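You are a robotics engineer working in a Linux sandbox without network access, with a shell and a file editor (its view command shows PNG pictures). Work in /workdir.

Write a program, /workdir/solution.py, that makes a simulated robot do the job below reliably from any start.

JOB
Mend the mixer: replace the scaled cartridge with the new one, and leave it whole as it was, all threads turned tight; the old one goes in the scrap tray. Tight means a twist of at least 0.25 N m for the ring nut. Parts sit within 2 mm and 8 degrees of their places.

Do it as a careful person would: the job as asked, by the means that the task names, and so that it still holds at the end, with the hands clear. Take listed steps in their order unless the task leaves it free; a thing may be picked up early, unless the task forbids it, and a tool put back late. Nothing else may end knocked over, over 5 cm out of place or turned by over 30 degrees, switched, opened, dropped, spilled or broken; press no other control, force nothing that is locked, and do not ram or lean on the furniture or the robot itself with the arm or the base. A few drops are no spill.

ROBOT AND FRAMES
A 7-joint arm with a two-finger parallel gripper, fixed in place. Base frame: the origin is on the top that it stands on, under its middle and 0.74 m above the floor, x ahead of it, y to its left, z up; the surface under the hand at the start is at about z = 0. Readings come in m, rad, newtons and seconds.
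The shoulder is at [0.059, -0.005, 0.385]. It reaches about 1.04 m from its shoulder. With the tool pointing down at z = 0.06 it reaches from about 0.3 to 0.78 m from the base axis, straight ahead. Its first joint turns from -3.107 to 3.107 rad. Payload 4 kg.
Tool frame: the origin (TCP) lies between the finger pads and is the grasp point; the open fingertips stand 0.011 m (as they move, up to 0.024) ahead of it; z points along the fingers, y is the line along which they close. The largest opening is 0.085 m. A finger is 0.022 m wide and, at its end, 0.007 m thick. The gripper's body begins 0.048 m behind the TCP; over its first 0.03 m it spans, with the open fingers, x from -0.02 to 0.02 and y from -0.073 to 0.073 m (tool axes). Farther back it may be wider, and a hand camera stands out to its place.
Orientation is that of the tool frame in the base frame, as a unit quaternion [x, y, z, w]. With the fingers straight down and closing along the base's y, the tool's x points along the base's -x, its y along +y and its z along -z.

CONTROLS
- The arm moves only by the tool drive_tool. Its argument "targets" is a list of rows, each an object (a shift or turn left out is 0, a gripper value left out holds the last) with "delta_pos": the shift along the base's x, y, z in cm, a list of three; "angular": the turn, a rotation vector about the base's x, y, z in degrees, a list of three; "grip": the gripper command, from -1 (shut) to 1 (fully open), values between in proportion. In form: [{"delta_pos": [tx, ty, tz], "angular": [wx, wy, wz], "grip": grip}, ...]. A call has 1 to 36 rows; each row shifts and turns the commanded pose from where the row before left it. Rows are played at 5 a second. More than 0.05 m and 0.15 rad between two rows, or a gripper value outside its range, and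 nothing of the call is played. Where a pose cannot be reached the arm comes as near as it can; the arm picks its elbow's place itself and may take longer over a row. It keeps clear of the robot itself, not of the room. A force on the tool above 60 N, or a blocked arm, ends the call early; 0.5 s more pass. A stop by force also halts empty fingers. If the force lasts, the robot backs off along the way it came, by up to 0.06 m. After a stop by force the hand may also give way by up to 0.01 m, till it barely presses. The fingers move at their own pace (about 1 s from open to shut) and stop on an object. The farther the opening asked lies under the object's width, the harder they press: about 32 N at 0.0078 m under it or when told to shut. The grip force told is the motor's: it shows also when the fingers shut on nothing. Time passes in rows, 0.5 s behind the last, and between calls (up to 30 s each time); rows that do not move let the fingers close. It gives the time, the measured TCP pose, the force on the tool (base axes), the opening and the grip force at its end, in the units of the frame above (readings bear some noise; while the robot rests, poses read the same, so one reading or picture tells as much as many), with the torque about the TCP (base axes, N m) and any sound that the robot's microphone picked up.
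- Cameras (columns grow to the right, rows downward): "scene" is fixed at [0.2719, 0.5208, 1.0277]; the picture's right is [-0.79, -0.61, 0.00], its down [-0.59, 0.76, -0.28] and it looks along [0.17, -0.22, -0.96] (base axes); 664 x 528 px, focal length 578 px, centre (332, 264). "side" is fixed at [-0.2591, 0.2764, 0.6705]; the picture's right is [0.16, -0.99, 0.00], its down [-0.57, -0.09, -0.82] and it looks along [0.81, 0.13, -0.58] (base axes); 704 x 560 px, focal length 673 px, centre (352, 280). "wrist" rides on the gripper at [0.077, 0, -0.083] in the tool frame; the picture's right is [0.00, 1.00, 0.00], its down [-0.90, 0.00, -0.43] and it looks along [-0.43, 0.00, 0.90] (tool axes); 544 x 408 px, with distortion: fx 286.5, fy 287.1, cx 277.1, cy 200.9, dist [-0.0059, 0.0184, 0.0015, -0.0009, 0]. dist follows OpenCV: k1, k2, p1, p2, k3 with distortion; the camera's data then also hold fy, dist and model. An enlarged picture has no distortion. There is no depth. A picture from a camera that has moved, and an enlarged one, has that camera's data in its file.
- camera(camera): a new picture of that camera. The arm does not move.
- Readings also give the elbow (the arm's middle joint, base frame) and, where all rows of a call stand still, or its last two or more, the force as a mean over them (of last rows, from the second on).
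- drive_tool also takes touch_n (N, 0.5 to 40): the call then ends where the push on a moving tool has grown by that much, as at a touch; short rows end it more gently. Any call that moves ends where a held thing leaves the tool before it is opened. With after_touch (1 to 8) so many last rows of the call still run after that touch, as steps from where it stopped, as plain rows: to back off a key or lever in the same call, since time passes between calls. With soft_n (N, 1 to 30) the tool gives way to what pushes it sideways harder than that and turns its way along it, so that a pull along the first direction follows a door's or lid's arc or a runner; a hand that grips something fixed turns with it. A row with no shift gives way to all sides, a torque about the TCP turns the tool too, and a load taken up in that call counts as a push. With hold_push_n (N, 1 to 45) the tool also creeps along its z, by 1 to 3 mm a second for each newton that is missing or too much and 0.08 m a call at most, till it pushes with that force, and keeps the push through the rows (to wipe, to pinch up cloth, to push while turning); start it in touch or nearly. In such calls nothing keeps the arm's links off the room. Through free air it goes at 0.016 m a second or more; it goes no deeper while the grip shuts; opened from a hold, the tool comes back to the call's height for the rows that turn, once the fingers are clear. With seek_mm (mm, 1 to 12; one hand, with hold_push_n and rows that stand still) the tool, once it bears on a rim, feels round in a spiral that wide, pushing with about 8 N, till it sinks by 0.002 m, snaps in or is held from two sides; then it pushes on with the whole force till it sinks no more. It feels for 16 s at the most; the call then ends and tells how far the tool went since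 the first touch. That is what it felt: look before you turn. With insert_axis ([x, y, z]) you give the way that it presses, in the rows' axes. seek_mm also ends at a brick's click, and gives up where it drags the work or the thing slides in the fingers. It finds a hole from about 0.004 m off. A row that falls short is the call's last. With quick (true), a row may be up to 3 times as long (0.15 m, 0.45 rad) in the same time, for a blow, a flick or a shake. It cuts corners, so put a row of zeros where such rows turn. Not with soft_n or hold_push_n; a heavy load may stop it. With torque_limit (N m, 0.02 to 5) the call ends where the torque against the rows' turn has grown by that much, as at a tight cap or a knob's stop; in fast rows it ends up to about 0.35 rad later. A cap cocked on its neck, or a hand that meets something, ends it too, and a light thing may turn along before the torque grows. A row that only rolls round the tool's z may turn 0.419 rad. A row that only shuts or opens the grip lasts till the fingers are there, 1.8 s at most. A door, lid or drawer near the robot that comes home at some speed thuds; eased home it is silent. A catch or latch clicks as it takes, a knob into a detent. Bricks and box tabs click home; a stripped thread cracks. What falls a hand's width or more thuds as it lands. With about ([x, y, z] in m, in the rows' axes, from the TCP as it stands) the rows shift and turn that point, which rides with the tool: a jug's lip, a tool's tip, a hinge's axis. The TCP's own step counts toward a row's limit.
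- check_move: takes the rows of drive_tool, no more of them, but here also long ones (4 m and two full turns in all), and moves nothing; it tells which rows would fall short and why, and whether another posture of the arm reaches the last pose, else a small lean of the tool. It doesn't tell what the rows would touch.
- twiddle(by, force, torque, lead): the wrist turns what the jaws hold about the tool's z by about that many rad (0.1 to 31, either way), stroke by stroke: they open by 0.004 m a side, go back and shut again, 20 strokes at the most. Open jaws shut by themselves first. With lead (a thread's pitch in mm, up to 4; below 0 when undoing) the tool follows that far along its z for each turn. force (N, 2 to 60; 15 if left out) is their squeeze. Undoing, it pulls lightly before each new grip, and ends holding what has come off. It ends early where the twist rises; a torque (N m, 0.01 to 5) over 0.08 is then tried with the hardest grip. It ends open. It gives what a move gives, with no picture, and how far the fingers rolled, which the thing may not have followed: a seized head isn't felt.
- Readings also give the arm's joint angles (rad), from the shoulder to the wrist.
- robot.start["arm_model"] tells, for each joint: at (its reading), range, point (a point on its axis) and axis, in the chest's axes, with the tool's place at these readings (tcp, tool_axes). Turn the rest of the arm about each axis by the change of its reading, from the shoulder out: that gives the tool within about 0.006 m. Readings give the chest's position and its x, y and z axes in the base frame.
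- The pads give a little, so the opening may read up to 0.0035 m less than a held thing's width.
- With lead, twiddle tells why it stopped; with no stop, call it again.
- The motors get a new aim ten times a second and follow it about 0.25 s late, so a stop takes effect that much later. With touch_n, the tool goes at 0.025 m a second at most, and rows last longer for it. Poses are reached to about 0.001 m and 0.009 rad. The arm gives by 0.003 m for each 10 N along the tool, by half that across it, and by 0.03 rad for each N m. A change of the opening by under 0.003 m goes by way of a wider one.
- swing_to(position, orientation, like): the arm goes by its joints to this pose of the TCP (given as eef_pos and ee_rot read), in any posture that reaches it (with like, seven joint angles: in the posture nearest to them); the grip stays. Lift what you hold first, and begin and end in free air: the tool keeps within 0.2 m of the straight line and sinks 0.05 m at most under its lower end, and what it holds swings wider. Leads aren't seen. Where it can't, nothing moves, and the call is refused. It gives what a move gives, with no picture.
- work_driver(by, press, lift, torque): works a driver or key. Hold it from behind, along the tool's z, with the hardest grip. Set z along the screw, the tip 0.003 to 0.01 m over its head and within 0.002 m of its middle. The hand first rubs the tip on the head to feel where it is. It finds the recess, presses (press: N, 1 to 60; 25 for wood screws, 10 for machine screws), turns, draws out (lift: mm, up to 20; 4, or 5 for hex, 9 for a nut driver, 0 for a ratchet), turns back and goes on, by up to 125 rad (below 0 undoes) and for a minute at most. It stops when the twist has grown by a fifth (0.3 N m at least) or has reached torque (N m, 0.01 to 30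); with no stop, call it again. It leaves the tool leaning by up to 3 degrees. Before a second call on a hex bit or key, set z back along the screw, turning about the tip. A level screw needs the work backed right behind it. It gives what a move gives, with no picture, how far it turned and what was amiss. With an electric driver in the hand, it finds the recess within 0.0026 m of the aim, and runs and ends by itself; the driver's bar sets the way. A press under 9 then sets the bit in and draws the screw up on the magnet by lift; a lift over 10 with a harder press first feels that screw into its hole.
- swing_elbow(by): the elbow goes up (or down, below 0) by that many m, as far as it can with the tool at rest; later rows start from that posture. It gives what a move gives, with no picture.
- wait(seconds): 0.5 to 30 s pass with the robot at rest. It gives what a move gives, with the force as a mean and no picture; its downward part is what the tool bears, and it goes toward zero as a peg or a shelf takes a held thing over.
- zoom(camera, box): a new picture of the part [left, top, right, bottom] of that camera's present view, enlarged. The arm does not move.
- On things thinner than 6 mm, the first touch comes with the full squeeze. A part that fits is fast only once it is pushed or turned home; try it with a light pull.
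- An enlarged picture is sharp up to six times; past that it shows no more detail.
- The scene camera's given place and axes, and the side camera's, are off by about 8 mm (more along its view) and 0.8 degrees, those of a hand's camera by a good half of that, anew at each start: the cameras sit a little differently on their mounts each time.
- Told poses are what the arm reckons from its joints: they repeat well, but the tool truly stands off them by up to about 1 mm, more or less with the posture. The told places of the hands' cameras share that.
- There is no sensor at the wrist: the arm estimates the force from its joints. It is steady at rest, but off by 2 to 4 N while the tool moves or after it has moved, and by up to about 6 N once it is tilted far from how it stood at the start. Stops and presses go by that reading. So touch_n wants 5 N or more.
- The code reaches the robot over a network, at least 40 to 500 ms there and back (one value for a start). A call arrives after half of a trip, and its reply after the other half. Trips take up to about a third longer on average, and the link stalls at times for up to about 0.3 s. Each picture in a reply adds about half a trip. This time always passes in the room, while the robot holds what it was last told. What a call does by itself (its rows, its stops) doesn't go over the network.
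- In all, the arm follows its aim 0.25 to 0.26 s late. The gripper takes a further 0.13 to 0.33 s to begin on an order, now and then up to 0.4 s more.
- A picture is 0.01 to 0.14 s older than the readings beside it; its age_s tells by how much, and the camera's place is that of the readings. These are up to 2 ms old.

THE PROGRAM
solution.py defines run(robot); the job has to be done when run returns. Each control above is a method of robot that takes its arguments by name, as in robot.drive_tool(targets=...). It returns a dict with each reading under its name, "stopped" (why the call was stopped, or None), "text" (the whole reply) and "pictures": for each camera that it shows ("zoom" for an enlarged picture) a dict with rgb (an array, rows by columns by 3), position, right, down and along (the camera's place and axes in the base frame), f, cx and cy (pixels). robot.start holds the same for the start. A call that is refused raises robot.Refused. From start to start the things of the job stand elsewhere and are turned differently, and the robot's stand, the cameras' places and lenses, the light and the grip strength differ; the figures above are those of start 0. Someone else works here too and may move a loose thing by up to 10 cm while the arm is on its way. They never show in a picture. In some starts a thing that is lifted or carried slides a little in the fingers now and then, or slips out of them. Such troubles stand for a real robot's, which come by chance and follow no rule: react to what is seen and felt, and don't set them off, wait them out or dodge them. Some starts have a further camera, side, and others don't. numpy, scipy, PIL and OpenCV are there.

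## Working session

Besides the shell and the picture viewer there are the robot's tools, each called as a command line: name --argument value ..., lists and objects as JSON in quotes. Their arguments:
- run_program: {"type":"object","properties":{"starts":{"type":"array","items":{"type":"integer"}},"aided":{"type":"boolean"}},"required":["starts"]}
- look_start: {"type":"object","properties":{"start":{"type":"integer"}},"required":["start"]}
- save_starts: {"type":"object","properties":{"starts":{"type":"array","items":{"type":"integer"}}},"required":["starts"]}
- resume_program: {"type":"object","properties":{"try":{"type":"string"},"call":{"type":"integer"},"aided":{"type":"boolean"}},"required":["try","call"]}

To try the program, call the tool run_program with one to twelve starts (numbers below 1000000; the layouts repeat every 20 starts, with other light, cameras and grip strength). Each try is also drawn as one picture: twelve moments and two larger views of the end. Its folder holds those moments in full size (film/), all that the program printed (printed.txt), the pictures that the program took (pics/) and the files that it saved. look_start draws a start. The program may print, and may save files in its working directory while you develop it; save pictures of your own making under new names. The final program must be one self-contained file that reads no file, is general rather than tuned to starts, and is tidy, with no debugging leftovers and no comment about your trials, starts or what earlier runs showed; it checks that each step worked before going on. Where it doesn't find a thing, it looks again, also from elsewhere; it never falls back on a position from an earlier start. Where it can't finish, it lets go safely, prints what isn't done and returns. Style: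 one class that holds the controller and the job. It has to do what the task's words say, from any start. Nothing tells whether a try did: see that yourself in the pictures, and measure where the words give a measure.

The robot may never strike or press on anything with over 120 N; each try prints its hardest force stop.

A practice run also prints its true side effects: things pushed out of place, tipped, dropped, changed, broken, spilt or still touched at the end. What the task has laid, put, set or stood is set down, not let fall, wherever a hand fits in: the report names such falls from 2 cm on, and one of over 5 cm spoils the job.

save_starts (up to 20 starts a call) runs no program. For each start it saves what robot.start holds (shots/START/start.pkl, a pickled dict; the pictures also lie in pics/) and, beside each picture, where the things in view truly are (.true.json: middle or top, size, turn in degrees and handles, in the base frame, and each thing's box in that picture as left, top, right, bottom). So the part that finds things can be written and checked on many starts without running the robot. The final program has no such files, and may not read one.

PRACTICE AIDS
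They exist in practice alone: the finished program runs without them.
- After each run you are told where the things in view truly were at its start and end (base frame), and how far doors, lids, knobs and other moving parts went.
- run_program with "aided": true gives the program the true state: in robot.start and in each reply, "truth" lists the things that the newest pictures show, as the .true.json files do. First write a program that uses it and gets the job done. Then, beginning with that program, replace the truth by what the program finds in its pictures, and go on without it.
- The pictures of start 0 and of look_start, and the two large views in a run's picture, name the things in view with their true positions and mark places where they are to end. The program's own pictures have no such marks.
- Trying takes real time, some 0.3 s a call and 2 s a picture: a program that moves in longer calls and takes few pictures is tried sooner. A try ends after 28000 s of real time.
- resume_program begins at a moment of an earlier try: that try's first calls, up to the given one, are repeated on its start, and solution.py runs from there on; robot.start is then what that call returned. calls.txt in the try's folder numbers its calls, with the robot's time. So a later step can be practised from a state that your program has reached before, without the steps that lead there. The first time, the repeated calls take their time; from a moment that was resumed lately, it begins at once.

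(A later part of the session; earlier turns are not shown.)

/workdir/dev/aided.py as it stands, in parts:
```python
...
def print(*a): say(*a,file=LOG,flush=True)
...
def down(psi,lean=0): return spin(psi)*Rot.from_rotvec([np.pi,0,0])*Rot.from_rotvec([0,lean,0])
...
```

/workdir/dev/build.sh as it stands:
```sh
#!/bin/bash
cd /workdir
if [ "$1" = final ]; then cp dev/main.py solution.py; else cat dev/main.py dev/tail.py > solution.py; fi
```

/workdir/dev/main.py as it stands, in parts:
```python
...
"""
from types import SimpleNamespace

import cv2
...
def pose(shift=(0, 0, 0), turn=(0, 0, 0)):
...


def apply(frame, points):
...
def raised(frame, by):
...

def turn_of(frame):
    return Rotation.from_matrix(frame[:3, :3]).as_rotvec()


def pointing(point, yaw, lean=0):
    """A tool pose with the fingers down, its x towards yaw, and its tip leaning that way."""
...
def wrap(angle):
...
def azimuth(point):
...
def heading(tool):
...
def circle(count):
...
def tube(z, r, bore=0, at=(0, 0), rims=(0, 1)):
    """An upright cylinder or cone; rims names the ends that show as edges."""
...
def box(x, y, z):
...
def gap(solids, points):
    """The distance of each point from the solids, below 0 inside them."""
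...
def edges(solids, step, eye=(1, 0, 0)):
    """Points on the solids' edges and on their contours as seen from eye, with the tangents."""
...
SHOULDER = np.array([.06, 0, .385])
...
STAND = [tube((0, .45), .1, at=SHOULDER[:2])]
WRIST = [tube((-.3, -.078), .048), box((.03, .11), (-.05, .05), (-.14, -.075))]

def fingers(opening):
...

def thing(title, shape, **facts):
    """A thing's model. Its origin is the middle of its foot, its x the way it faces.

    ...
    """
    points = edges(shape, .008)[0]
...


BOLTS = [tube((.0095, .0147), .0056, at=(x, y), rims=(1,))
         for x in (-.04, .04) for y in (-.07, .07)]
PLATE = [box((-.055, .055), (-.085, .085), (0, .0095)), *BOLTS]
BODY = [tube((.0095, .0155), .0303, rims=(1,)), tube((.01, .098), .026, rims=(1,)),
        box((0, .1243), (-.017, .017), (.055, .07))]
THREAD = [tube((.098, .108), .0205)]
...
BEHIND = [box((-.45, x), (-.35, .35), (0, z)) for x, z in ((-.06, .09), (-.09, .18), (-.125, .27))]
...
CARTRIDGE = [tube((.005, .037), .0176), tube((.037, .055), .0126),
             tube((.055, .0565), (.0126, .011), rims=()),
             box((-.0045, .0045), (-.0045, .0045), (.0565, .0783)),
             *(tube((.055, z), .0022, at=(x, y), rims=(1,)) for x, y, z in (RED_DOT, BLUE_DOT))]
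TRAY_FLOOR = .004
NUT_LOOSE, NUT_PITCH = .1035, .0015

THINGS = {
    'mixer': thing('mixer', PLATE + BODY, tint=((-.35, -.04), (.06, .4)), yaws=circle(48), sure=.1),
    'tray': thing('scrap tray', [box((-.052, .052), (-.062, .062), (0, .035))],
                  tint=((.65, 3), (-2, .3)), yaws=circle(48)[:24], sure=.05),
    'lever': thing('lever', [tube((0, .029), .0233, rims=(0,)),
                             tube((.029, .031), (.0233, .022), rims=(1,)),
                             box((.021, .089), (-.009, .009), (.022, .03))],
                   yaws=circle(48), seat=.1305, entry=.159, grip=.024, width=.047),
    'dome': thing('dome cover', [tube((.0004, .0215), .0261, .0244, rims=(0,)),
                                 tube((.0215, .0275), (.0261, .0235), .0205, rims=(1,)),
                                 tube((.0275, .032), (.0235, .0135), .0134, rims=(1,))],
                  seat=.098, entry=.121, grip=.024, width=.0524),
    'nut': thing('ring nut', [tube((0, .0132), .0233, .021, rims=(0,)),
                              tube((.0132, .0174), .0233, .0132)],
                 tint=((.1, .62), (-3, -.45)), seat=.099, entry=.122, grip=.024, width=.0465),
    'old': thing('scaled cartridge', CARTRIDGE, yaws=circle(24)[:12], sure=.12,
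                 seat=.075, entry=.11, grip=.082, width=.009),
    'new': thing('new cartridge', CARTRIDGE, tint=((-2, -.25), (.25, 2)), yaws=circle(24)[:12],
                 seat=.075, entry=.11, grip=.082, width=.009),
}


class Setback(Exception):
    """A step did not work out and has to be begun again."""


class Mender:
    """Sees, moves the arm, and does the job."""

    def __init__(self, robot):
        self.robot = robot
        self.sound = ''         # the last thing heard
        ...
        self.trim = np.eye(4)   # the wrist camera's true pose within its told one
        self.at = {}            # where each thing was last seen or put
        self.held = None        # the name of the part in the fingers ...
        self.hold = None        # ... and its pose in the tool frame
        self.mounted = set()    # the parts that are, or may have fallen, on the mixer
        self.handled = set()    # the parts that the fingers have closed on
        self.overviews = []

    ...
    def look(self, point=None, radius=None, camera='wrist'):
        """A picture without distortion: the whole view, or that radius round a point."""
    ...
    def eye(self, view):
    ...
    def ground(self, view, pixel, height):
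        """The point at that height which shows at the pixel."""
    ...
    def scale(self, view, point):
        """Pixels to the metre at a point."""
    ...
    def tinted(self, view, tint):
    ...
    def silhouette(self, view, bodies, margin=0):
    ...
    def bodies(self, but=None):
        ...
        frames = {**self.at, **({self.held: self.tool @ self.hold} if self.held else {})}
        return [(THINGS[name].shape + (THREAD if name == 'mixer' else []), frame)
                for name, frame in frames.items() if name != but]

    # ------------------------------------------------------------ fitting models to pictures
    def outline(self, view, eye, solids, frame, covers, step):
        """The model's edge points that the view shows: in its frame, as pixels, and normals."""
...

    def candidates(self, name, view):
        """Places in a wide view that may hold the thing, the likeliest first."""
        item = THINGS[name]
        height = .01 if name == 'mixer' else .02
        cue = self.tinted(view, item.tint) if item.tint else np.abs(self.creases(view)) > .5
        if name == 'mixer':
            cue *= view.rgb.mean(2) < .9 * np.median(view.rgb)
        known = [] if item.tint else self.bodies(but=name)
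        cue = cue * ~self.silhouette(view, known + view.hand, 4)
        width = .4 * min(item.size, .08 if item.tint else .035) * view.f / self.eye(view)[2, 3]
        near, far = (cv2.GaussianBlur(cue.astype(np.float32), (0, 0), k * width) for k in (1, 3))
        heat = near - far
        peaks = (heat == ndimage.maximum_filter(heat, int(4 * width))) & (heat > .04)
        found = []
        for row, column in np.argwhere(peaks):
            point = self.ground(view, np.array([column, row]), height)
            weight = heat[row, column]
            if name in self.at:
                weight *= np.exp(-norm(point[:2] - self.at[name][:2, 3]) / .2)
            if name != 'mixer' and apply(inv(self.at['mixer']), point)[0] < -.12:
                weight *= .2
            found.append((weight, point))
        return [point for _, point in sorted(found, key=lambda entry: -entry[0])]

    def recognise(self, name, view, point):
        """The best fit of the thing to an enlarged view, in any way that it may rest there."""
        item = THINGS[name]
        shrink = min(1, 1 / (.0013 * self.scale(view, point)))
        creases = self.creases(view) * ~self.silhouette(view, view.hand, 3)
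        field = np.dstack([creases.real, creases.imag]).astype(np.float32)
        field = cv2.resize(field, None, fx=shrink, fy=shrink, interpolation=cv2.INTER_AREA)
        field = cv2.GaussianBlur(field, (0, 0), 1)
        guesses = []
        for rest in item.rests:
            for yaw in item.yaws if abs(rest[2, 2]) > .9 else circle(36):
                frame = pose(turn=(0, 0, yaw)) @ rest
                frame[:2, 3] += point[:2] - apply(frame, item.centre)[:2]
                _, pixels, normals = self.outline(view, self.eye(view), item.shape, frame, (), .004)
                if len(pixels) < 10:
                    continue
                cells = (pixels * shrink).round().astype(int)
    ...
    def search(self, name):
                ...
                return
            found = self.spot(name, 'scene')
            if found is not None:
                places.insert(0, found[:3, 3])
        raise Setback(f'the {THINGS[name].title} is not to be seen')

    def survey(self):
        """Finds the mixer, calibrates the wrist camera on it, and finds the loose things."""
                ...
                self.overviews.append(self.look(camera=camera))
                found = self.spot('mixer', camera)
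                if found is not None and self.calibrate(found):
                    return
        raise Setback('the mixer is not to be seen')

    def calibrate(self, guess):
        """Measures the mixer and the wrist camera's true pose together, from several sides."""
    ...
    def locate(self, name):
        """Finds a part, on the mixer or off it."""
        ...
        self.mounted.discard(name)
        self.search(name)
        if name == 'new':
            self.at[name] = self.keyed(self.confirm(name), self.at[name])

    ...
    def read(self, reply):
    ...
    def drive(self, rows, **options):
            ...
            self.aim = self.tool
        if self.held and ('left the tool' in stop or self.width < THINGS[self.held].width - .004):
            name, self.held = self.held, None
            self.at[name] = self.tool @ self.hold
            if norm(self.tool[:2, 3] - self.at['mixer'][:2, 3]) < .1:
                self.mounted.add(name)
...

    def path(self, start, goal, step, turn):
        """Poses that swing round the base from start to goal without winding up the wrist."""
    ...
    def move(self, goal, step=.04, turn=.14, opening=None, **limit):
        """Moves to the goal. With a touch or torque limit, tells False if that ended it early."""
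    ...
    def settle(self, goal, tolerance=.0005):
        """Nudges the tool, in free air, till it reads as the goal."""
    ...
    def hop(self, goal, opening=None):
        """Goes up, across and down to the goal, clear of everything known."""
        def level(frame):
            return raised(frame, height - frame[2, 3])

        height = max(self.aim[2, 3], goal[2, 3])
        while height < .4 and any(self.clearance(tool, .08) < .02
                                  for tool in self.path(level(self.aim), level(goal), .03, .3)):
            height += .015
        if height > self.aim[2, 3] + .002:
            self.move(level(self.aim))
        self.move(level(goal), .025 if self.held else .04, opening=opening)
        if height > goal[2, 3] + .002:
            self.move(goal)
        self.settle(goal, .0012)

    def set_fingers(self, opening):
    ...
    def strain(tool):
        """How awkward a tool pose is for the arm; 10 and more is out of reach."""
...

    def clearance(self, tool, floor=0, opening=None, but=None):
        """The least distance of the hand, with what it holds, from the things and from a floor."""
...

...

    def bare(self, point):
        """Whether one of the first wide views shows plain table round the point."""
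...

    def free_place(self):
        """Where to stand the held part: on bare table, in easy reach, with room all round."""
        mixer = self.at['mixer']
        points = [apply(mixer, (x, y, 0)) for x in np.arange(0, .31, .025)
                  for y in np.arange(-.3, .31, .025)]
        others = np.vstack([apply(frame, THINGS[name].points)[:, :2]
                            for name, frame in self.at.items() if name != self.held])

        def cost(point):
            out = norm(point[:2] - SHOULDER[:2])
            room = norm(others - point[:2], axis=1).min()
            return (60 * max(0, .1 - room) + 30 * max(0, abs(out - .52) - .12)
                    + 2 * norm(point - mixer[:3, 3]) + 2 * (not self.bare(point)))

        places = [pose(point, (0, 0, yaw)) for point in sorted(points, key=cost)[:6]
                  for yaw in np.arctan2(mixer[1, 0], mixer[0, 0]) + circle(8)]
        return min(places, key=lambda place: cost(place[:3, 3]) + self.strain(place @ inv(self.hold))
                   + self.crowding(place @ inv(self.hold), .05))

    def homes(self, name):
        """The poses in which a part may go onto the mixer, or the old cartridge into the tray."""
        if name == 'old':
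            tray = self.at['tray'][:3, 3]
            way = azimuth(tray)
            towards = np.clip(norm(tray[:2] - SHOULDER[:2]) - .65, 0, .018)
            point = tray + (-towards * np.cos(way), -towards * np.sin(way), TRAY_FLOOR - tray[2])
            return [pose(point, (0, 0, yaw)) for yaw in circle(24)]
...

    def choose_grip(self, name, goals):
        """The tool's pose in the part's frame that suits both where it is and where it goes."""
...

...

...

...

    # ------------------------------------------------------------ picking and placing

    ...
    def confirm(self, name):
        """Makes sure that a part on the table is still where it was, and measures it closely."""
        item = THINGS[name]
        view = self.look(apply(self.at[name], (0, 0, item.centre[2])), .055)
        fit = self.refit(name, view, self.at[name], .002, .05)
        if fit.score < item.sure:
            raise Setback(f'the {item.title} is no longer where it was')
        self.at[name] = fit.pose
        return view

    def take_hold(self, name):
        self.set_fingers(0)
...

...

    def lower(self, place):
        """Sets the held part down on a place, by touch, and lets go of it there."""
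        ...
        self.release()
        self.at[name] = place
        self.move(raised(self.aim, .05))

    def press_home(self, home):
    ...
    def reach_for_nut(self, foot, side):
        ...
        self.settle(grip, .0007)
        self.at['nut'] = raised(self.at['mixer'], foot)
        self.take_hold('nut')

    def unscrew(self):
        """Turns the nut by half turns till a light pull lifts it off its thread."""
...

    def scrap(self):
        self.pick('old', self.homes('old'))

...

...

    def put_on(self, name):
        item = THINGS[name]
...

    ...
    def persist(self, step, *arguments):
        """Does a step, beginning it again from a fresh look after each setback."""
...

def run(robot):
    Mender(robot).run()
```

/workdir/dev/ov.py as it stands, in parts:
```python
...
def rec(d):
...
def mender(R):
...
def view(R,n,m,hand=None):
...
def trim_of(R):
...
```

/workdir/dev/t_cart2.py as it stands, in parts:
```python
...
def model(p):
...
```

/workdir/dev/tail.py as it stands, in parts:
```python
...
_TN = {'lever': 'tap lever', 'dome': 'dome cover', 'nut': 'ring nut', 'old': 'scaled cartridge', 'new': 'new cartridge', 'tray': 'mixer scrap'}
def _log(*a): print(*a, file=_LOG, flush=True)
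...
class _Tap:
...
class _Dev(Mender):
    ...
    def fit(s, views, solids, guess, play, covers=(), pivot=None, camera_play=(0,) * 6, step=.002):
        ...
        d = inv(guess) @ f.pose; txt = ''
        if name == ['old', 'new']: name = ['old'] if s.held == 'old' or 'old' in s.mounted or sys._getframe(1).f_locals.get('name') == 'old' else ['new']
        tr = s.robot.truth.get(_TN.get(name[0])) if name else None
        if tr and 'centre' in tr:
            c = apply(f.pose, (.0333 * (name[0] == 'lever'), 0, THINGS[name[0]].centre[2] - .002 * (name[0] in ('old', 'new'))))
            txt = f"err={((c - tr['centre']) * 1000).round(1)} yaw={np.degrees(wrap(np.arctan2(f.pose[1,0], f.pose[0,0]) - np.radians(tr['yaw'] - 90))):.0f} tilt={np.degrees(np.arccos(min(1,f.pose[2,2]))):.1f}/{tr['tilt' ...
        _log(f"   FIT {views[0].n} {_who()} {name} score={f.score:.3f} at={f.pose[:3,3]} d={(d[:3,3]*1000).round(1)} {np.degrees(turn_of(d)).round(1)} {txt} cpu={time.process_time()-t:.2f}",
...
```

View /workdir/runs/017_start20/film.png

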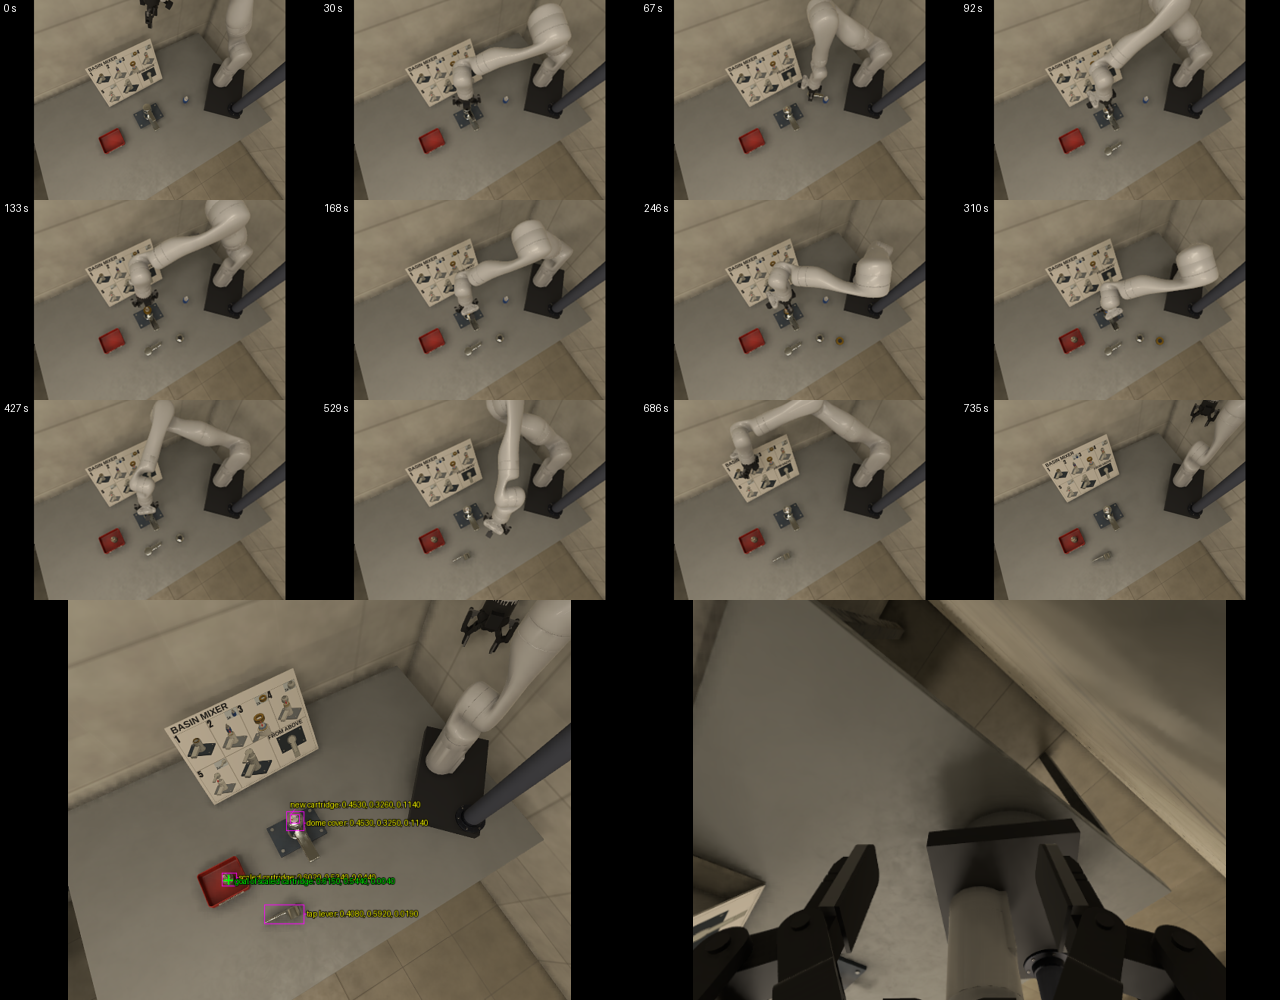

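```bash
cd /workdir; cp dev/main.py dev/main_v2.py; cat > /tmp/ed.py <<'E'
import re
s=open('dev/main.py').read()
def rep(a,b,n=1):
    global s
    assert s.count(a)==n,(s.count(a),a)
    s=s.replace(a,b)
def between(a,b,new):
    global s
    i=s.index(a); j=s.index(b,i)
    s=s[:i]+new+s[j:]

rep("from types import SimpleNamespace\n","from itertools import islice, product\nfrom types import SimpleNamespace\n")
rep('''def turn_of(frame):
    return Rotation.from_matrix(frame[:3, :3]).as_rotvec()
''','''def grounded(frame, points):
    """The frame, raised or lowered till the lowest of its points lies on the table."""
    return raised(frame, -apply(frame, points)[:, 2].min())


def turn_of(frame):
    return Rotation.from_matrix(frame[:3, :3]).as_rotvec()


def tilt_of(frame):
    return np.arccos(np.clip(frame[2, 2], -1, 1))
''')
rep("WRIST = [tube((-.3, -.078), .048),","WRIST = [tube((-.35, -.078), .048),")
between("def thing(title","BOLTS = [",'''def pinches(height, width, yaws=circle(12)):
    """Grips across a round part at a height: tool poses in its frame, each with the opening."""
    return [(pointing((0, 0, height), yaw), width) for yaw in yaws]


def end_pinches(length):
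    return [(pose((0, 0, length / 2), (side * np.pi / 2, 0, 0)), length) for side in (1, -1)]


def thing(title, shape, tumbles=(), **facts):
    """A thing's model. Its origin is the middle of its foot, its x the way it faces.

    shape: the solids that are fitted to pictures; bulk: those that the hand keeps clear of;
    tumbles: the turns about its x and then y with which it may come to rest after a fall;
    tint: ranges of log(red / green) and log(blue / green) against the table, if it has a colour;
    yaws: the turns in which it looks different; sure: the fit that tells it is there;
    seat, entry: heights of its foot when home on the mixer and just before it is guided;
    grip, width: height of the TCP over its foot, and the opening, in the usual grip from above;
    pinches: other grips, for when it has tumbled; sway: the tilt from which it rights itself.
    """
    points = np.vstack([edges(shape, .008)[0], (0, 0, 0)])
    centre = (points.min(0) + points.max(0)) / 2
    rests = [grounded(pose(turn=(0, y, 0)) @ pose(turn=(x, 0, 0)), points)
             for x, y in ((0, 0), *tumbles)]
    usual = dict(bulk=shape, tint=None, yaws=[0], sure=.15, sway=0)
    return SimpleNamespace(title=title, shape=shape, points=points, centre=centre, rests=rests,
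                           size=norm(points - centre, axis=1).max(), **{**usual, **facts})


''')
between("TRAY_FLOOR = .004","class Setback",'''TRAY_FLOOR = .004
TRAY_WALLS = [*(box((x, 1.06 * x), (-.065, .065), (0, .035)) for x in (-.052, .052)),
              *(box((-.055, .055), (y, 1.05 * y), (0, .035)) for y in (-.062, .062))]
NUT_LOOSE, NUT_PITCH = .1035, .0015
ON_SIDE, ON_HEAD = (np.pi / 2, 0), (np.pi, 0)
AS_CARTRIDGE = dict(shape=CARTRIDGE, tumbles=[ON_SIDE], yaws=circle(24)[:12], seat=.075, entry=.11,
                    grip=.082, width=.009, pinches=pinches(.027, .0352))

THINGS = {
    'mixer': thing('mixer', PLATE + BODY, bulk=PLATE + BODY + THREAD,
                   tint=((-.35, -.04), (.06, .4)), yaws=circle(48), sure=.1),
    'tray': thing('scrap tray', [box((-.052, .052), (-.062, .062), (0, .035))], bulk=TRAY_WALLS,
                  tint=((.65, 3), (-2, .3)), yaws=circle(48)[:24], sure=.05),
    'lever': thing('lever', [tube((0, .029), .0233, rims=(0,)),
                             tube((.029, .031), (.0233, .022), rims=(1,)),
                             box((.021, .089), (-.009, .009), (.022, .03))],
                   [ON_HEAD, (np.pi / 2, .14), (-np.pi / 2, .14), (0, .32)], yaws=circle(48),
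                   seat=.1305, entry=.159, grip=.024, width=.047, sway=.55,
                   pinches=pinches(.014, .047, circle(4)) + end_pinches(.031)),
    'dome': thing('dome cover', [tube((.0004, .0215), .0261, .0244, rims=(0,)),
                                 tube((.0215, .0275), (.0261, .0235), .0205, rims=(1,)),
                                 tube((.0275, .032), (.0235, .0135), .0134, rims=(1,))],
                  [ON_SIDE, ON_HEAD], seat=.098, entry=.121, grip=.024, width=.0524,
                  pinches=pinches(.012, .0524) + end_pinches(.032)),
    'nut': thing('ring nut', [tube((0, .0132), .0233, .021, rims=(0,)),
                              tube((.0132, .0174), .0233, .0132)],
                 [ON_SIDE, ON_HEAD], tint=((.1, .62), (-3, -.45)), seat=.099, entry=.122,
                 grip=.024, width=.0465, pinches=pinches(.0087, .0465) + end_pinches(.0174)),
    'old': thing('scaled cartridge', sure=.12, **AS_CARTRIDGE),
    'new': thing('new cartridge', tint=((-2, -.25), (.25, 2)), **AS_CARTRIDGE),
}


''')
rep('''        self.at = {}            # where each thing was last seen or put
        self.held = None        # the name of the part in the fingers ...
        self.hold = None        # ... and its pose in the tool frame
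''','''        self.at = {}            # where each thing was last seen or put
        self.lost = {}          # the points near which things have gone missing
        self.held = None        # the name of the part in the fingers, ...
        self.grip = None        # ... the grip that was chosen for it ...
        self.hold = None        # ... and its pose in the tool frame
''')
rep('''        return [(THINGS[name].shape + (THREAD if name == 'mixer' else []), frame)
                for name, frame in frames.items() if name != but]
''','''        return [(THINGS[name].bulk, frame) for name, frame in frames.items() if name != but]

    def taken(self, view, but):
        """The pixels that show the hand or known things, bar the plate, on which parts may lie."""
        bodies = [([solid for solid in solids if solid is not PLATE[0]], frame)
                  for solids, frame in self.bodies(but)]
        return self.silhouette(view, bodies + view.hand, 3)
''')
between("    def candidates(self","    def survey(self",'''    def candidates(self, name, view):
        """Places in a wide view that may hold the thing, the likeliest first."""
        item = THINGS[name]
        height = .01 if name == 'mixer' else .02
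        cue = self.tinted(view, item.tint) if item.tint else np.abs(self.creases(view)) > .5
        if name == 'mixer':
            cue *= view.rgb.mean(2) < .9 * np.median(view.rgb)
        if name in self.handled and not view.hand:
            change = np.log((view.rgb + 8) / (self.overviews[0].rgb + 8))
            cue *= ndimage.maximum_filter(np.abs(change - np.median(change)).max(2), 3) > .15
        cue = cue * ~self.taken(view, name)
        width = .4 * min(item.size, .08 if item.tint else .035) * view.f / self.eye(view)[2, 3]
        near, far = (cv2.GaussianBlur(cue.astype(np.float32), (0, 0), k * width) for k in (1, 3))
        heat = near - far
        peaks = (heat == ndimage.maximum_filter(heat, int(4 * width))) & (heat > .04)
        found = []
        for row, column in np.argwhere(peaks):
            point = self.ground(view, np.array([column, row]), height)
            weight = heat[row, column]
            if name in self.lost:
                weight *= np.exp(-norm(point[:2] - self.lost[name][:2]) / .2)
            if name == 'mixer' or self.in_work_area(point):
                found.append((weight, point))
        return [point for _, point in sorted(found, key=lambda entry: -entry[0])]

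    def in_work_area(self, point):
        forward, aside, _ = apply(inv(self.at['mixer']), point)
        return -.17 < forward < .45 and abs(aside) < .5 and .16 < norm(point[:2] - SHOULDER[:2]) < .95

    def recognise(self, name, view, point):
        """Fits of the thing to an enlarged view, in the ways that it may rest; the best first."""
        item = THINGS[name]
        shrink = min(1, 1 / (.0013 * self.scale(view, point)))
        creases = self.creases(view) * ~self.taken(view, name)
        field = np.dstack([creases.real, creases.imag]).astype(np.float32)
        field = cv2.resize(field, None, fx=shrink, fy=shrink, interpolation=cv2.INTER_AREA)
        field = cv2.copyMakeBorder(cv2.GaussianBlur(field, (0, 0), 1), *[15] * 4, cv2.BORDER_CONSTANT)
        fits = []
        for rest in item.rests:
            guesses = []
            for yaw in item.yaws if abs(rest[2, 2]) > .9 else circle(48):
                frame = pose(turn=(0, 0, yaw)) @ rest
                frame[:2, 3] += point[:2] - apply(frame, item.centre)[:2]
                _, pixels, normals = self.outline(view, self.eye(view), item.shape, frame, (), .004)
                if len(pixels) < 10:
                    continue
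                cells = (pixels * shrink).round().astype(int)
                low, high = cells.min(0), cells.max(0)
                stencil = np.zeros((*(high - low + 1)[::-1], 2), np.float32)
                doubled = (normals @ [1, 1j]) ** 2 / len(cells)
                np.add.at(stencil, tuple((cells - low).T[::-1]), np.c_[doubled.real, doubled.imag])
                _, match, _, corner = cv2.minMaxLoc(cv2.matchTemplate(field, stencil, cv2.TM_CCORR))
                centre = apply(frame, item.centre)
                pixel = self.pixels(view, centre) + (corner - low - 15) / shrink
                guesses.append((match, pose(self.ground(view, pixel, centre[2]) - centre) @ frame))
            guesses.sort(key=lambda entry: -entry[0])
            fits += [self.refit(name, [view], guess, .003, .06) for _, guess in guesses[:3]]
        return sorted(fits, key=lambda fit: -fit.score)

    def refit(self, name, views, guess, shift, turn, rocking=0):
        """Fits a thing that rests near the guess; a coloured thing must also show its colour."""
        item = THINGS[name]
        play = (shift, shift, .05 * rocking, rocking, rocking, turn)
        fit = self.fit(views, item.shape, guess, play, self.bodies(but=name),
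                       pose(apply(guess, item.centre)), step=max(.002, item.size / 25))
        if item.tint:
            area = self.silhouette(views[0], [(item.shape, fit.pose)])
            if self.tinted(views[0], item.tint)[area].sum() <= .1 * area.sum():
                fit.score = 0
        return fit

    def spot(self, name, camera, ruled_out=()):
        """Poses at which a camera seems to show the thing from here, the likeliest first."""
        item, fits = THINGS[name], []
        points = (point for point in self.candidates(name, self.look(camera=camera))
                  if all(norm(point[:2] - other[:2]) > .025 for other in ruled_out))
        for point in islice(points, 5):
            fits += self.recognise(name, self.look(point, item.size + .04, camera), point)[:1]
            if fits and fits[-1].score > 1.5 * item.sure + .04:
                break
        fits.sort(key=lambda fit: -fit.score)
        return [fit.pose for fit in fits if fit.score > .7 * item.sure]

    def look_out(self, point, distance=.21, turn=0):
        """Brings the wrist camera over a point, turning the hand by at least so much."""
        def effort(tool):
            change = norm(turn_of(inv(self.aim) @ tool))
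            return self.strain(tool) + .3 * change + 5 * (norm(tool[:3, 3] - foot) - distance)

        foot = point * (1, 1, 0)
        tools = [pointing(foot, heading(self.aim) + yaw, lean) @ pose((0, 0, -distance - more))
                 for yaw in wrap(circle(12)) if abs(yaw) >= turn
                 for lean in np.linspace(-.6, .6, 9) for more in (0, .06, .12)]
        self.hop(self.roomiest(tools, effort, self.crowding))

    def examine(self, name, point):
        """Looks at a place from two sides; tells whether both views show the thing there."""
        item, views, guesses = THINGS[name], [], []
        for turn in (0, 1):
            self.look_out(point, .17, turn)
            views.append(self.look(point, item.size + .03))
            guesses += [fit.pose for fit in self.recognise(name, views[-1], point)[:4]]
        resting = [self.refit(name, views, guess, .003, .06) for guess in guesses]
        propped = [self.refit(name, views, guess, .003, .06, .1) for guess in guesses]
        best = max(resting + propped, default=None,
                   key=lambda fit: fit.score * (1.2 if any(fit is r for r in resting) else 1))
        if best is None or best.score < item.sure:
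            return False
        self.at[name] = best.pose
        return True

    def search(self, name):
        """Finds a thing off the mixer: where it last was, else wherever a camera shows it."""
        item, mixer = THINGS[name], self.at['mixer']
        if name in self.at:
            last = self.at[name]
            point = self.lose(name, apply(last, item.centre))
            self.look_out(point)
            for fit in self.recognise(name, self.look(point, item.size + .04), point)[:1]:
                if (fit.score > item.sure and abs(tilt_of(fit.pose) - tilt_of(last)) < .1
                        and norm(apply(fit.pose, item.centre) - point) < .02):
                    self.at[name] = fit.pose
                    return
        places = [apply(mixer, (x, y, 0)) for x in (.05, .27) for y in (.15, -.15, .36, -.36)]
        start = self.lost.get(name, mixer[:3, 3])
        places = sorted(filter(self.in_work_area, places), key=lambda place: norm(place - start))
        ruled_out = []
        for place in (start, *places):
            for camera in ('wrist', 'scene'):
                if camera == 'wrist':
                    self.look_out(place, .3)
                for guess in self.spot(name, camera, ruled_out)[:2]:
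                    ruled_out.append(apply(guess, item.centre))
                    if self.in_work_area(ruled_out[-1]) and self.examine(name, ruled_out[-1]):
                        return
        raise Setback(f'the {item.title} is not to be seen')

    def lose(self, name, point):
        self.at.pop(name, None)
        self.lost[name] = point
        return point

''')
rep('''                found = self.spot('mixer', camera)
                if found is not None and self.calibrate(found):
                    return
''','''                if any(self.calibrate(guess) for guess in self.spot('mixer', camera)[:1]):
                    return
''')
rep('''        self.search(name)
        if name == 'new':
''','''        self.search(name)
        if name == 'new' and tilt_of(self.at[name]) < .1:
''')
rep('''        if self.held and ('left the tool' in stop or self.width < THINGS[self.held].width - .004):
            name, self.held = self.held, None
            self.at[name] = self.tool @ self.hold
''','''        if self.held and ('left the tool' in stop or self.width < self.grip.width - .004):
            name, self.held = self.held, None
            self.lose(name, self.tool[:3, 3])
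''')
rep('''        """Goes up, across and down to the goal, clear of everything known."""
        def level(frame):
            return raised(frame, height - frame[2, 3])

        height = max(self.aim[2, 3], goal[2, 3])
        while height < .4 and any(self.clearance(tool, .08) < .02
                                  for tool in self.path(level(self.aim), level(goal), .03, .3)):
            height += .015
        if height > self.aim[2, 3] + .002:
            self.move(level(self.aim))
        self.move(level(goal), .025 if self.held else .04, opening=opening)
        if height > goal[2, 3] + .002:
            self.move(goal)
        self.settle(goal, .0012)
''','''        """Goes up, across and down to the goal; where room is short, it feels its way down."""
        def level(frame):
            return raised(frame, height - frame[2, 3])

        height = max(self.aim[2, 3], goal[2, 3])
        while height < .4 and any(self.clearance(tool, .08) < .02
                                  for tool in self.path(level(self.aim), level(goal), .03, .3)):
            height += .015
        if height > self.aim[2, 3] + .002:
            self.move(level(self.aim))
        self.move(level(goal), .025 if self.held else .04, opening=opening)
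        while height > goal[2, 3] and self.clearance(raised(level(goal), -.01), .08) > .005:
            height = max(height - .01, goal[2, 3])
        if height < self.aim[2, 3] - .002:
            self.move(level(goal))
        if height > goal[2, 3] + .002 and not self.move(goal, .005, touch_n=10):
            raise Setback('the hand met something on its way down')
        self.settle(goal, .0012)
''')
between("    def clearance(self","    def bare(self",'''    def clearance(self, tool, floor=None, opening=None, but=None):
        """The least distance of the hand, with what it holds, from the things and from a floor."""
        hand = fingers(self.width if opening is None else opening) + WRIST
        points = edges(hand, .015)[0]
        if self.held:
            points = np.vstack([points, apply(self.hold, THINGS[self.held].points)])
        points = apply(tool, points)
        bodies = self.bodies(but=self.held or but) + [(BEHIND, self.at['mixer']), (STAND, pose())]
        gaps = [gap(solids, apply(inv(frame), points)).min() for solids, frame in bodies]
        gaps += [gap(hand, apply(inv(tool) @ frame, THINGS[name].points)).min()
                 for name, frame in self.at.items() if name not in (self.held, but)]
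        return min(gaps) if floor is None else min(*gaps, points[:, 2].min() - floor)

    def crowding(self, tool, room=.02, **options):
        clearance = self.clearance(tool, **options)
        return 4 * max(0, 1 - clearance / room) + 10 * (clearance < 0)

    @staticmethod
    def roomiest(options, effort, crowding):
        """The option with the least effort and crowding together; crowding is slow to work out."""
        best, least = None, np.inf
        for cost, i in sorted((effort(option), i) for i, option in enumerate(options))[:600]:
            if cost >= least:
                break
            cost += crowding(options[i])
            if cost < least:
                best, least = options[i], cost
        return best

''')
between("    def free_place(self","    def homes(self",'''    def free_place(self):
        """Where to put the held part down: on bare table, in easy reach, with room all round."""
        mixer, rest, hold = self.at['mixer'], self.grip.rest, inv(self.hold)
        points = [apply(mixer, (x, y, 0)) for x in np.arange(0, .31, .025)
                  for y in np.arange(-.3, .31, .025)]
        others = np.vstack([apply(frame, THINGS[name].points)[:, :2]
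                            for name, frame in self.at.items() if name != self.held])

        def cost(point):
            out = norm(point[:2] - SHOULDER[:2])
            room = norm(others - point[:2], axis=1).min()
            return (60 * max(0, .1 - room) + 30 * max(0, abs(out - .52) - .12)
                    + 2 * norm(point - mixer[:3, 3]) + 2 * (not self.bare(point)))

        def tools(place):
            """The hand's pose there and, for a part left on its side, that of the next grip."""
            later = pointing(place[:3, 3], np.arctan2(place[1, 2], place[0, 2]), -.55)
            return [place @ hold] + [later] * int(abs(place[2, 2]) < .5)

        options = [(rent, pose(point, (0, 0, yaw)) @ rest)
                   for rent, *point in sorted((cost(point), *point) for point in points)[:30]
                   for yaw in np.arctan2(mixer[1, 0], mixer[0, 0]) + circle(12)]
        return self.roomiest(options, lambda o: o[0] + sum(map(self.strain, tools(o[1]))),
                             lambda o: sum(self.crowding(tool, .05) for tool in tools(o[1])))[1]

''')
between("    def choose_grip(self","    # ------------------------------------------------------------ picking",'''    def effort(self, tool):
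        """The strain of a pose and of the one over it from which it is reached."""
        return max(self.strain(tool), self.strain(raised(tool, max(0, .21 - tool[2, 3]))))

    def choose_grip(self, name, goals):
        """A grip from above that suits both where the part is and where it goes, or None."""
        item, source = THINGS[name], self.at[name]
        yaws = circle({'lever': 2, 'old': 4, 'new': 4}.get(name, 24))

        def effort(grip):
            backwards = name == 'lever' and grip[0, 0] < 0
            there = min((self.effort(goal @ grip) for goal in goals), default=0)
            return self.effort(source @ grip) + there + 1.5 * backwards

        def crowding(grip):
            if name in self.mounted:
                return 0
            return self.crowding(source @ grip, opening=item.width + .025, but=name)

        if name not in self.mounted and tilt_of(source) > .1:
            return None
        best = self.roomiest([pointing((0, 0, item.grip + .008 * abs(lean)), yaw, lean)
                              for yaw in yaws for lean in np.linspace(-.7, .7, 21)], effort, crowding)
        if effort(best) + crowding(best) < 10:
            return SimpleNamespace(pose=best, width=item.width, rest=np.eye(4))
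        return None

    def side_grips(self, name):
        """All grips that the table and the part's own shape allow, each with its effort."""
        item, source = THINGS[name], self.at[name]
        for pinch, width in item.pinches:
            corners = np.vstack([edges(fingers(width), 1)[0], edges(WRIST, .03)[0]])
            margins = np.where(corners[:, 2] < -.07, .012, .0012)
            for lean, x, depth in product(circle(36), np.linspace(-.008, .008, 5), (.005, .011, .017)):
                grip = pinch @ pose(turn=(0, lean, 0)) @ pose((x, 0, -depth))
                tool = source @ grip
                if abs(tool[2, 1]) > .25 or (apply(tool, corners)[:, 2] < margins).any():
                    continue
                if gap(fingers(width + .006) + WRIST, apply(inv(grip), item.points)).min() < .0015:
                    continue
                effort = self.effort(tool) + 60 * (abs(x) + depth) + 4 * abs(tool[2, 1])
                yield effort, grip, width, corners, margins

    def choose_turn(self, name):
        """A grip with which a part can be put down nearer to upright, or else in the open."""
        item, source, options = THINGS[name], self.at[name], []
        for effort, grip, width, corners, margins in self.side_grips(name):
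            for lean in np.radians(np.arange(-70, 71, 10)):
                rest = grounded(pointing((0, 0, 0), 0, lean) @ inv(grip), item.points)
                tilt = tilt_of(rest)
                stays = tilt < item.sway or abs(np.sin(2 * tilt)) < .01
                rolls = name == 'lever' and abs(rest[2, 0]) > .2
                if stays and not rolls and (apply(rest @ grip, corners)[:, 2] > margins).all():
                    options.append(SimpleNamespace(pose=grip, width=width, rest=rest,
                                                   effort=effort + 2 * lean ** 2 + 5 * tilt))
        best = self.roomiest(options, lambda grip: grip.effort, lambda grip: self.crowding(
            source @ grip.pose, .01, opening=grip.width + .018, but=name))
        if best is None or self.effort(source @ best.pose) >= 10:
            raise Setback(f'the {item.title} cannot be gripped where it lies')
        return best

''')
rep('''        view = self.look(apply(self.at[name], (0, 0, item.centre[2])), .055)
        fit = self.refit(name, view, self.at[name], .002, .05)
        if fit.score < item.sure:
            raise''','''        view = self.look(apply(self.at[name], (0, 0, item.centre[2])), .055)
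        fit = self.refit(name, [view], self.at[name], .002, .05)
        if fit.score < item.sure:
            self.lose(name, apply(self.at[name], item.centre))
            raise''')
between("    def take_hold(self","    def lower(self",'''    def take_hold(self, name, grip):
        self.set_fingers(0)
        self.handled.add(name)
        self.mounted.discard(name)
        if abs(self.width - grip.width) > .003:
            raise Setback(f'the fingers missed the {THINGS[name].title}')
        self.held, self.grip, self.hold = name, grip, inv(self.tool) @ self.at[name]
        self.hold[1, 3] -= apply(self.hold, grip.pose[:3, 3])[1]

    def grasp(self, name, grip, room=.025):
        """Brings the fingers round a part, that much wider than it, and shuts them."""
        mounted = name in self.mounted
        over = max(.035, .19 - (self.at[name] @ grip.pose)[2, 3]) if mounted else .035
        self.hop(raised(self.at[name] @ grip.pose, over), grip.width + room)
        if not mounted:
            self.confirm(name)
        if not self.move(self.at[name] @ grip.pose, .005, touch_n=10):
            raise Setback(f'the fingers met something on their way to the {THINGS[name].title}')
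        self.settle(self.at[name] @ grip.pose, .001)
        if not mounted:
            self.confirm(name)
        self.take_hold(name, grip)

    def set_up(self, name, goals):
        """Finds a part and gives its grip; one that is tumbled or hemmed in is first stood free."""
        for _ in range(5):
            self.locate(name)
            grip = self.choose_grip(name, goals)
            if grip:
                return grip
            self.grasp(name, self.choose_turn(name), .018)
            self.move(raised(self.aim, .03), .005)
            self.lower(self.free_place())
        raise Setback(f'the {THINGS[name].title} does not stay upright')

    def pick(self, name, goals):
        """Finds a part, on the mixer or off it, grips it and lifts it clear."""
        grip = self.set_up(name, goals)
        clear = 0 if name not in self.mounted else .163 if grip.width > .02 else .115
        if name == 'nut' and clear:
            self.unscrew()
        else:
            self.grasp(name, grip)
        self.move(raised(self.aim, max(.03, clear - (self.tool @ self.hold)[2, 3])), .005)

''')
rep('''        self.at[name] = place
        self.move(raised(self.aim, .05))
''','''        self.at[name] = place
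        self.move(self.aim @ pose((0, 0, -.05)), .01)
''')
rep('''        self.at['nut'] = raised(self.at['mixer'], foot)
        self.take_hold('nut')
''','''        self.at['nut'] = raised(self.at['mixer'], foot)
        self.take_hold('nut', SimpleNamespace(pose=inv(self.at['nut']) @ grip,
                                              width=THINGS['nut'].width, rest=np.eye(4)))
''')
rep('''            found = self.spot(name, 'scene')
            if found is None:
                self.search(name)
            else:
                self.at[name] = found
''','''            found = self.spot(name, 'scene')
            if found:
                self.at[name] = found[0]
            else:
                self.search(name)
''')
between("    def scrap(self","    def put_on(self",'''    def scrapped(self):
        x, y, z = apply(inv(self.at['tray']) @ self.at['old'], THINGS['old'].centre)
        return abs(x) < .045 and abs(y) < .055 and z < .055

    def scrap(self):
        if 'old' in self.handled:
            self.locate('old')
            if self.scrapped():
                return
        self.pick('old', self.homes('old'))

        def place():
            return min(self.homes('old'), key=lambda goal: self.strain(goal @ inv(self.hold)))

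        for _ in range(4):
            before = self.at['tray'][:2, 3]
            self.hop(raised(place(), .07) @ inv(self.hold))
            found = self.spot('tray', 'wrist')
            if found:
                self.at['tray'] = found[0]
            else:
                self.search('tray')
            if norm(self.at['tray'][:2, 3] - before) < .01:
                break
        self.lower(place())
        self.confirm('old')

''')
open('dev/main.py','w').write(s)
E
python3 /tmp/ed.py && python3 -c "
import sys; sys.path.insert(0,'dev')
import main
for n,t in main.THINGS.items(): print(n,t.centre.round(4),round(t.size,4),[r[2,3].round(4) for r in t.rests])"; wc -l dev/main.py
```

```text
mixer [0.0346 0.     0.049 ] 0.1312 [np.float64(0.0)]
tray [0.     0.     0.0175] 0.082 [np.float64(0.0)]
lever [0.0328 0.     0.0155] 0.0583 [np.float64(0.0), np.float64(0.031), np.float64(0.0233), np.float64(0.0233), np.float64(0.0073)]
dome [0.    0.    0.016] 0.0304 [np.float64(0.0), np.float64(0.0261), np.float64(0.032)]
nut [0.     0.     0.0087] 0.0249 [np.float64(0.0), np.float64(0.0233), np.float64(0.0174)]
old [0.0003 0.     0.0392] 0.0394 [np.float64(0.0), np.float64(0.0176)]
new [0.0003 0.     0.0392] 0.0394 [np.float64(0.0), np.float64(0.0176)]
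1242 dev/main.py
```

```bash
cd /workdir; cat > dev/t_plan.py <<'E'
import sys,time; sys.path.insert(0,'/workdir/dev')
from ov import *
np.set_printoptions(precision=3,suppress=True,linewidth=200)
R=rec('017_20'); m=mender(R); m.trim=trim_of(R)
m.at['mixer']=[f for f in R['fits'] if 'triangulate' in f['who']][-1]['pose']
m.at['tray']=m.at['mixer']@pose((.04,-.27,0))
m.overviews=[view(R,1,m)]
def ln(T): return np.degrees(np.arctan2(T[2,0],-T[2,2])).round(0)
for name in ('lever','nut','dome','new'):
  for k,rest in enumerate(THINGS[name].rests[1:]):
    m.at[name]=m.at['mixer']@pose((.2,.1,0),(0,0,1.))@rest
    for stage in range(4):
        t=time.process_time()
        if m.choose_grip(name,m.homes(name)): print('   std grip ok'); break
        g=m.choose_turn(name); T=m.at[name]@g.pose
        m.held,m.grip,m.hold,m.width=name,g,inv(g.pose),g.width
        P=m.free_place(); T2=P@g.pose
        print(name,k,'tilt',np.degrees(tilt_of(m.at[name])).round(),'->',np.degrees(tilt_of(g.rest)).round(),'w',g.width,'lean',ln(T),ln(T2),'z',T[2,3].round(3),T2[2,3].round(3),'part in tool',m.hold[:3,3],'strain %.1f %.1f'%(m.strain(T),m.strain(T2)),'place',(inv(m.at['mixer'])@P)[:2,3],'cpu %.1f'%(time.process_time()-t))
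        m.held=None; m.at[name]=P if tilt_of(P)>.6 else pose(P[:3,3]*(1,1,0),(0,0,np.arctan2(P[1,0],P[0,0])))
    del m.at[name]
E
OMP_NUM_THREADS=1 python3 dev/t_plan.py
```

```text
lever 0 tilt 180.0 -> 90.0 w 0.047 lean -40.0 50.0 z 0.028 0.027 part in tool [-0.005 -0.     0.   ] strain 2.1 2.7 place [0.25  0.028] cpu 0.4
lever 0 tilt 90.0 -> 30.0 w 0.047 lean 0.0 60.0 z 0.034 0.022 part in tool [-0.006 -0.     0.011] strain 0.0 3.2 place [ 0.25  -0.032] cpu 0.5
   std grip ok
lever 1 tilt 90.0 -> 30.0 w 0.047 lean -0.0 60.0 z 0.034 0.022 part in tool [-0.006 -0.     0.011] strain 0.5 3.2 place [ 0.25  -0.032] cpu 0.5
   std grip ok
lever 2 tilt 90.0 -> 90.0 w 0.031 lean -2.0 0.0 z 0.028 0.029 part in tool [ 0.    -0.015  0.005] strain 0.2 0.0 place [0.283 0.013] cpu 0.6
lever 2 tilt 90.0 -> 30.0 w 0.047 lean 0.0 60.0 z 0.035 0.022 part in tool [-0.006 -0.     0.011] strain 0.6 3.2 place [ 0.25  -0.082] cpu 0.5
   std grip ok
lever 3 tilt 18.0 -> 0.0 w 0.047 lean 8.0 -10.0 z 0.032 0.025 part in tool [ 0.002 -0.     0.025] strain 0.5 0.5 place [ 0.2   -0.098] cpu 0.4
   std grip ok
nut 0 tilt 90.0 -> 0.0 w 0.0465 lean -40.0 50.0 z 0.031 0.026 part in tool [-0.015 -0.     0.023] strain 2.1 2.7 place [ 0.25  -0.033] cpu 0.8
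   std grip ok
nut 1 tilt 180.0 -> 90.0 w 0.0465 lean -40.0 50.0 z 0.027 0.028 part in tool [ 0.002 -0.     0.01 ] strain 2.1 2.6 place [0.28  0.042] cpu 0.5
nut 1 tilt 90.0 -> 0.0 w 0.0465 lean -30.0 60.0 z 0.034 0.024 part in tool [-0.016 -0.     0.021] strain 2.1 3.2 place [ 0.25  -0.036] cpu 0.8
   std grip ok
dome 0 tilt 90.0 -> 0.0 w 0.0524 lean -30.0 60.0 z 0.026 0.021 part in tool [-0.018 -0.     0.011] strain 1.6 3.2 place [ 0.25  -0.025] cpu 0.9
   std grip ok
dome 1 tilt 180.0 -> 90.0 w 0.0524 lean -40.0 50.0 z 0.026 0.026 part in tool [-0.004 -0.    -0.004] strain 2.1 2.7 place [0.25  0.031] cpu 1.6
dome 1 tilt 90.0 -> 0.0 w 0.0524 lean -30.0 60.0 z 0.026 0.021 part in tool [-0.018 -0.     0.011] strain 1.6 3.2 place [ 0.25  -0.025] cpu 0.9
   std grip ok
new 0 tilt 90.0 -> 0.0 w 0.0352 lean -40.0 50.0 z 0.026 0.034 part in tool [-0.021 -0.     0.028] strain 2.1 2.7 place [0.225 0.042] cpu 0.4
   std grip ok
```

```bash
cd /workdir; sed -i 's/effort=effort + 2 \* lean \*\* 2 + 5 \* tilt/effort=effort + 2 * lean ** 2 + 8 * tilt/' dev/main.py
python3 - <<'E'
s=open('dev/tail.py').read()
s=s.replace("(.0333 * (name[0] == 'lever'), 0, THINGS[name[0]].centre[2] - .002 * (name[0] in ('old', 'new')))","THINGS[name[0]].centre")
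s=s.replace("tilt={np.degrees(np.arccos(min(1,f.pose[2,2]))):.1f}","tilt={np.degrees(tilt_of(f.pose)):.1f}")
s=s.replace("name = ['old'] if s.held == 'old' or 'old' in s.mounted or sys._getframe(1).f_locals.get('name') == 'old' else ['new']","name = [sys._getframe(1).f_locals.get('name', 'new')]")
s=s.replace('''def run(robot):
    tap = _Tap(robot); m = _Dev(tap); m.fits = []
''','''    def choose_turn(s, name):
        g = super().choose_turn(name); T = s.at[name] @ g.pose
        _log(f"TURN {name} {np.degrees(tilt_of(s.at[name])):.0f}->{np.degrees(tilt_of(g.rest)):.0f} w={g.width} lean={np.degrees(np.arctan2(T[2,0],-T[2,2])):.0f} effort={g.effort:.1f} clear={s.clearance(T, opening=g.width+.018, but=name):.4f}")
        return g
    def examine(s, name, point):
        ok = super().examine(name, point); tr = s.robot.truth.get(_TN[name], {})
        _log('EXAMINE', name, point, ok, 'true', tr.get('centre'), tr.get('tilt')); return ok
_MAKE = _Dev
def run(robot):
    tap = _Tap(robot); m = _MAKE(tap); m.fits = []
''')
open('dev/tail.py','w').write(s)
open('dev/drop.py','w').write('''
class _Drop(_Dev):
    """practice: lets parts fall on purpose, then recovers them"""
    def drop(s, name, rng):
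        s.pick(name, [])
        mixer = s.at['mixer']
        for _ in range(200):
            p = apply(mixer, (rng.uniform(.05, .22), rng.uniform(-.15, .2), rng.uniform(.15, .22)))
            T = pointing(p, azimuth(p) + rng.uniform(-1.2, 1.2), rng.uniform(-.7, .9))
            if s.strain(T) < 4 and s.clearance(T, .05) > .03 and min(norm(p[:2] - f[:2, 3]) for n, f in s.at.items() if n != name) > .06: break
        s.hop(T)
        s.held = None; s.set_fingers(.08); s.lose(name, s.tool[:3, 3]); s.robot.wait(seconds=2)
    def cycle(s, name, rng):
        try: s.persist(s.drop, name, rng)
        except Setback: return False
        n0 = len(s.robot.calls); _log('DROPPED', name, n0)
        try:
            s.persist(s.set_up, name, s.homes(name)); ok = True
        except Setback as e: ok = False
        tr = s.robot.truth.get(_TN[name], {})
        msg = f"RECOVERED {name} {ok} calls {n0}-{len(s.robot.calls)} tilt now {tr.get('tilt')}"; _log(msg); print(msg)
        return ok
    def run(s):
        rng = np.random.default_rng(int(abs(s.tool[0, 3] * 1e4 + s.lenses['scene']['f'] * 1e3)) + SEED)
        s.persist(s.survey); s.persist(s.find_loose)
        for name in PLAN:
            if name in s.mounted: s.persist(s.take_off, name)
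            for _ in range(PLAN[name]):
                if not s.cycle(name, rng): break
_MAKE = _Drop
''')
open('dev/build.sh','w').write('''#!/bin/bash
cd /workdir
case "$1" in
final) cp dev/main.py solution.py;;
drop) cat dev/main.py dev/tail.py dev/drop.py > solution.py; echo "PLAN = $2; SEED = ${3:-0}" >> solution.py;;
*) cat dev/main.py dev/tail.py > solution.py;;
esac
''')
E
dev/build.sh drop "dict(new=2, lever=2, dome=2, nut=2)"
```

```text
(no output)
```

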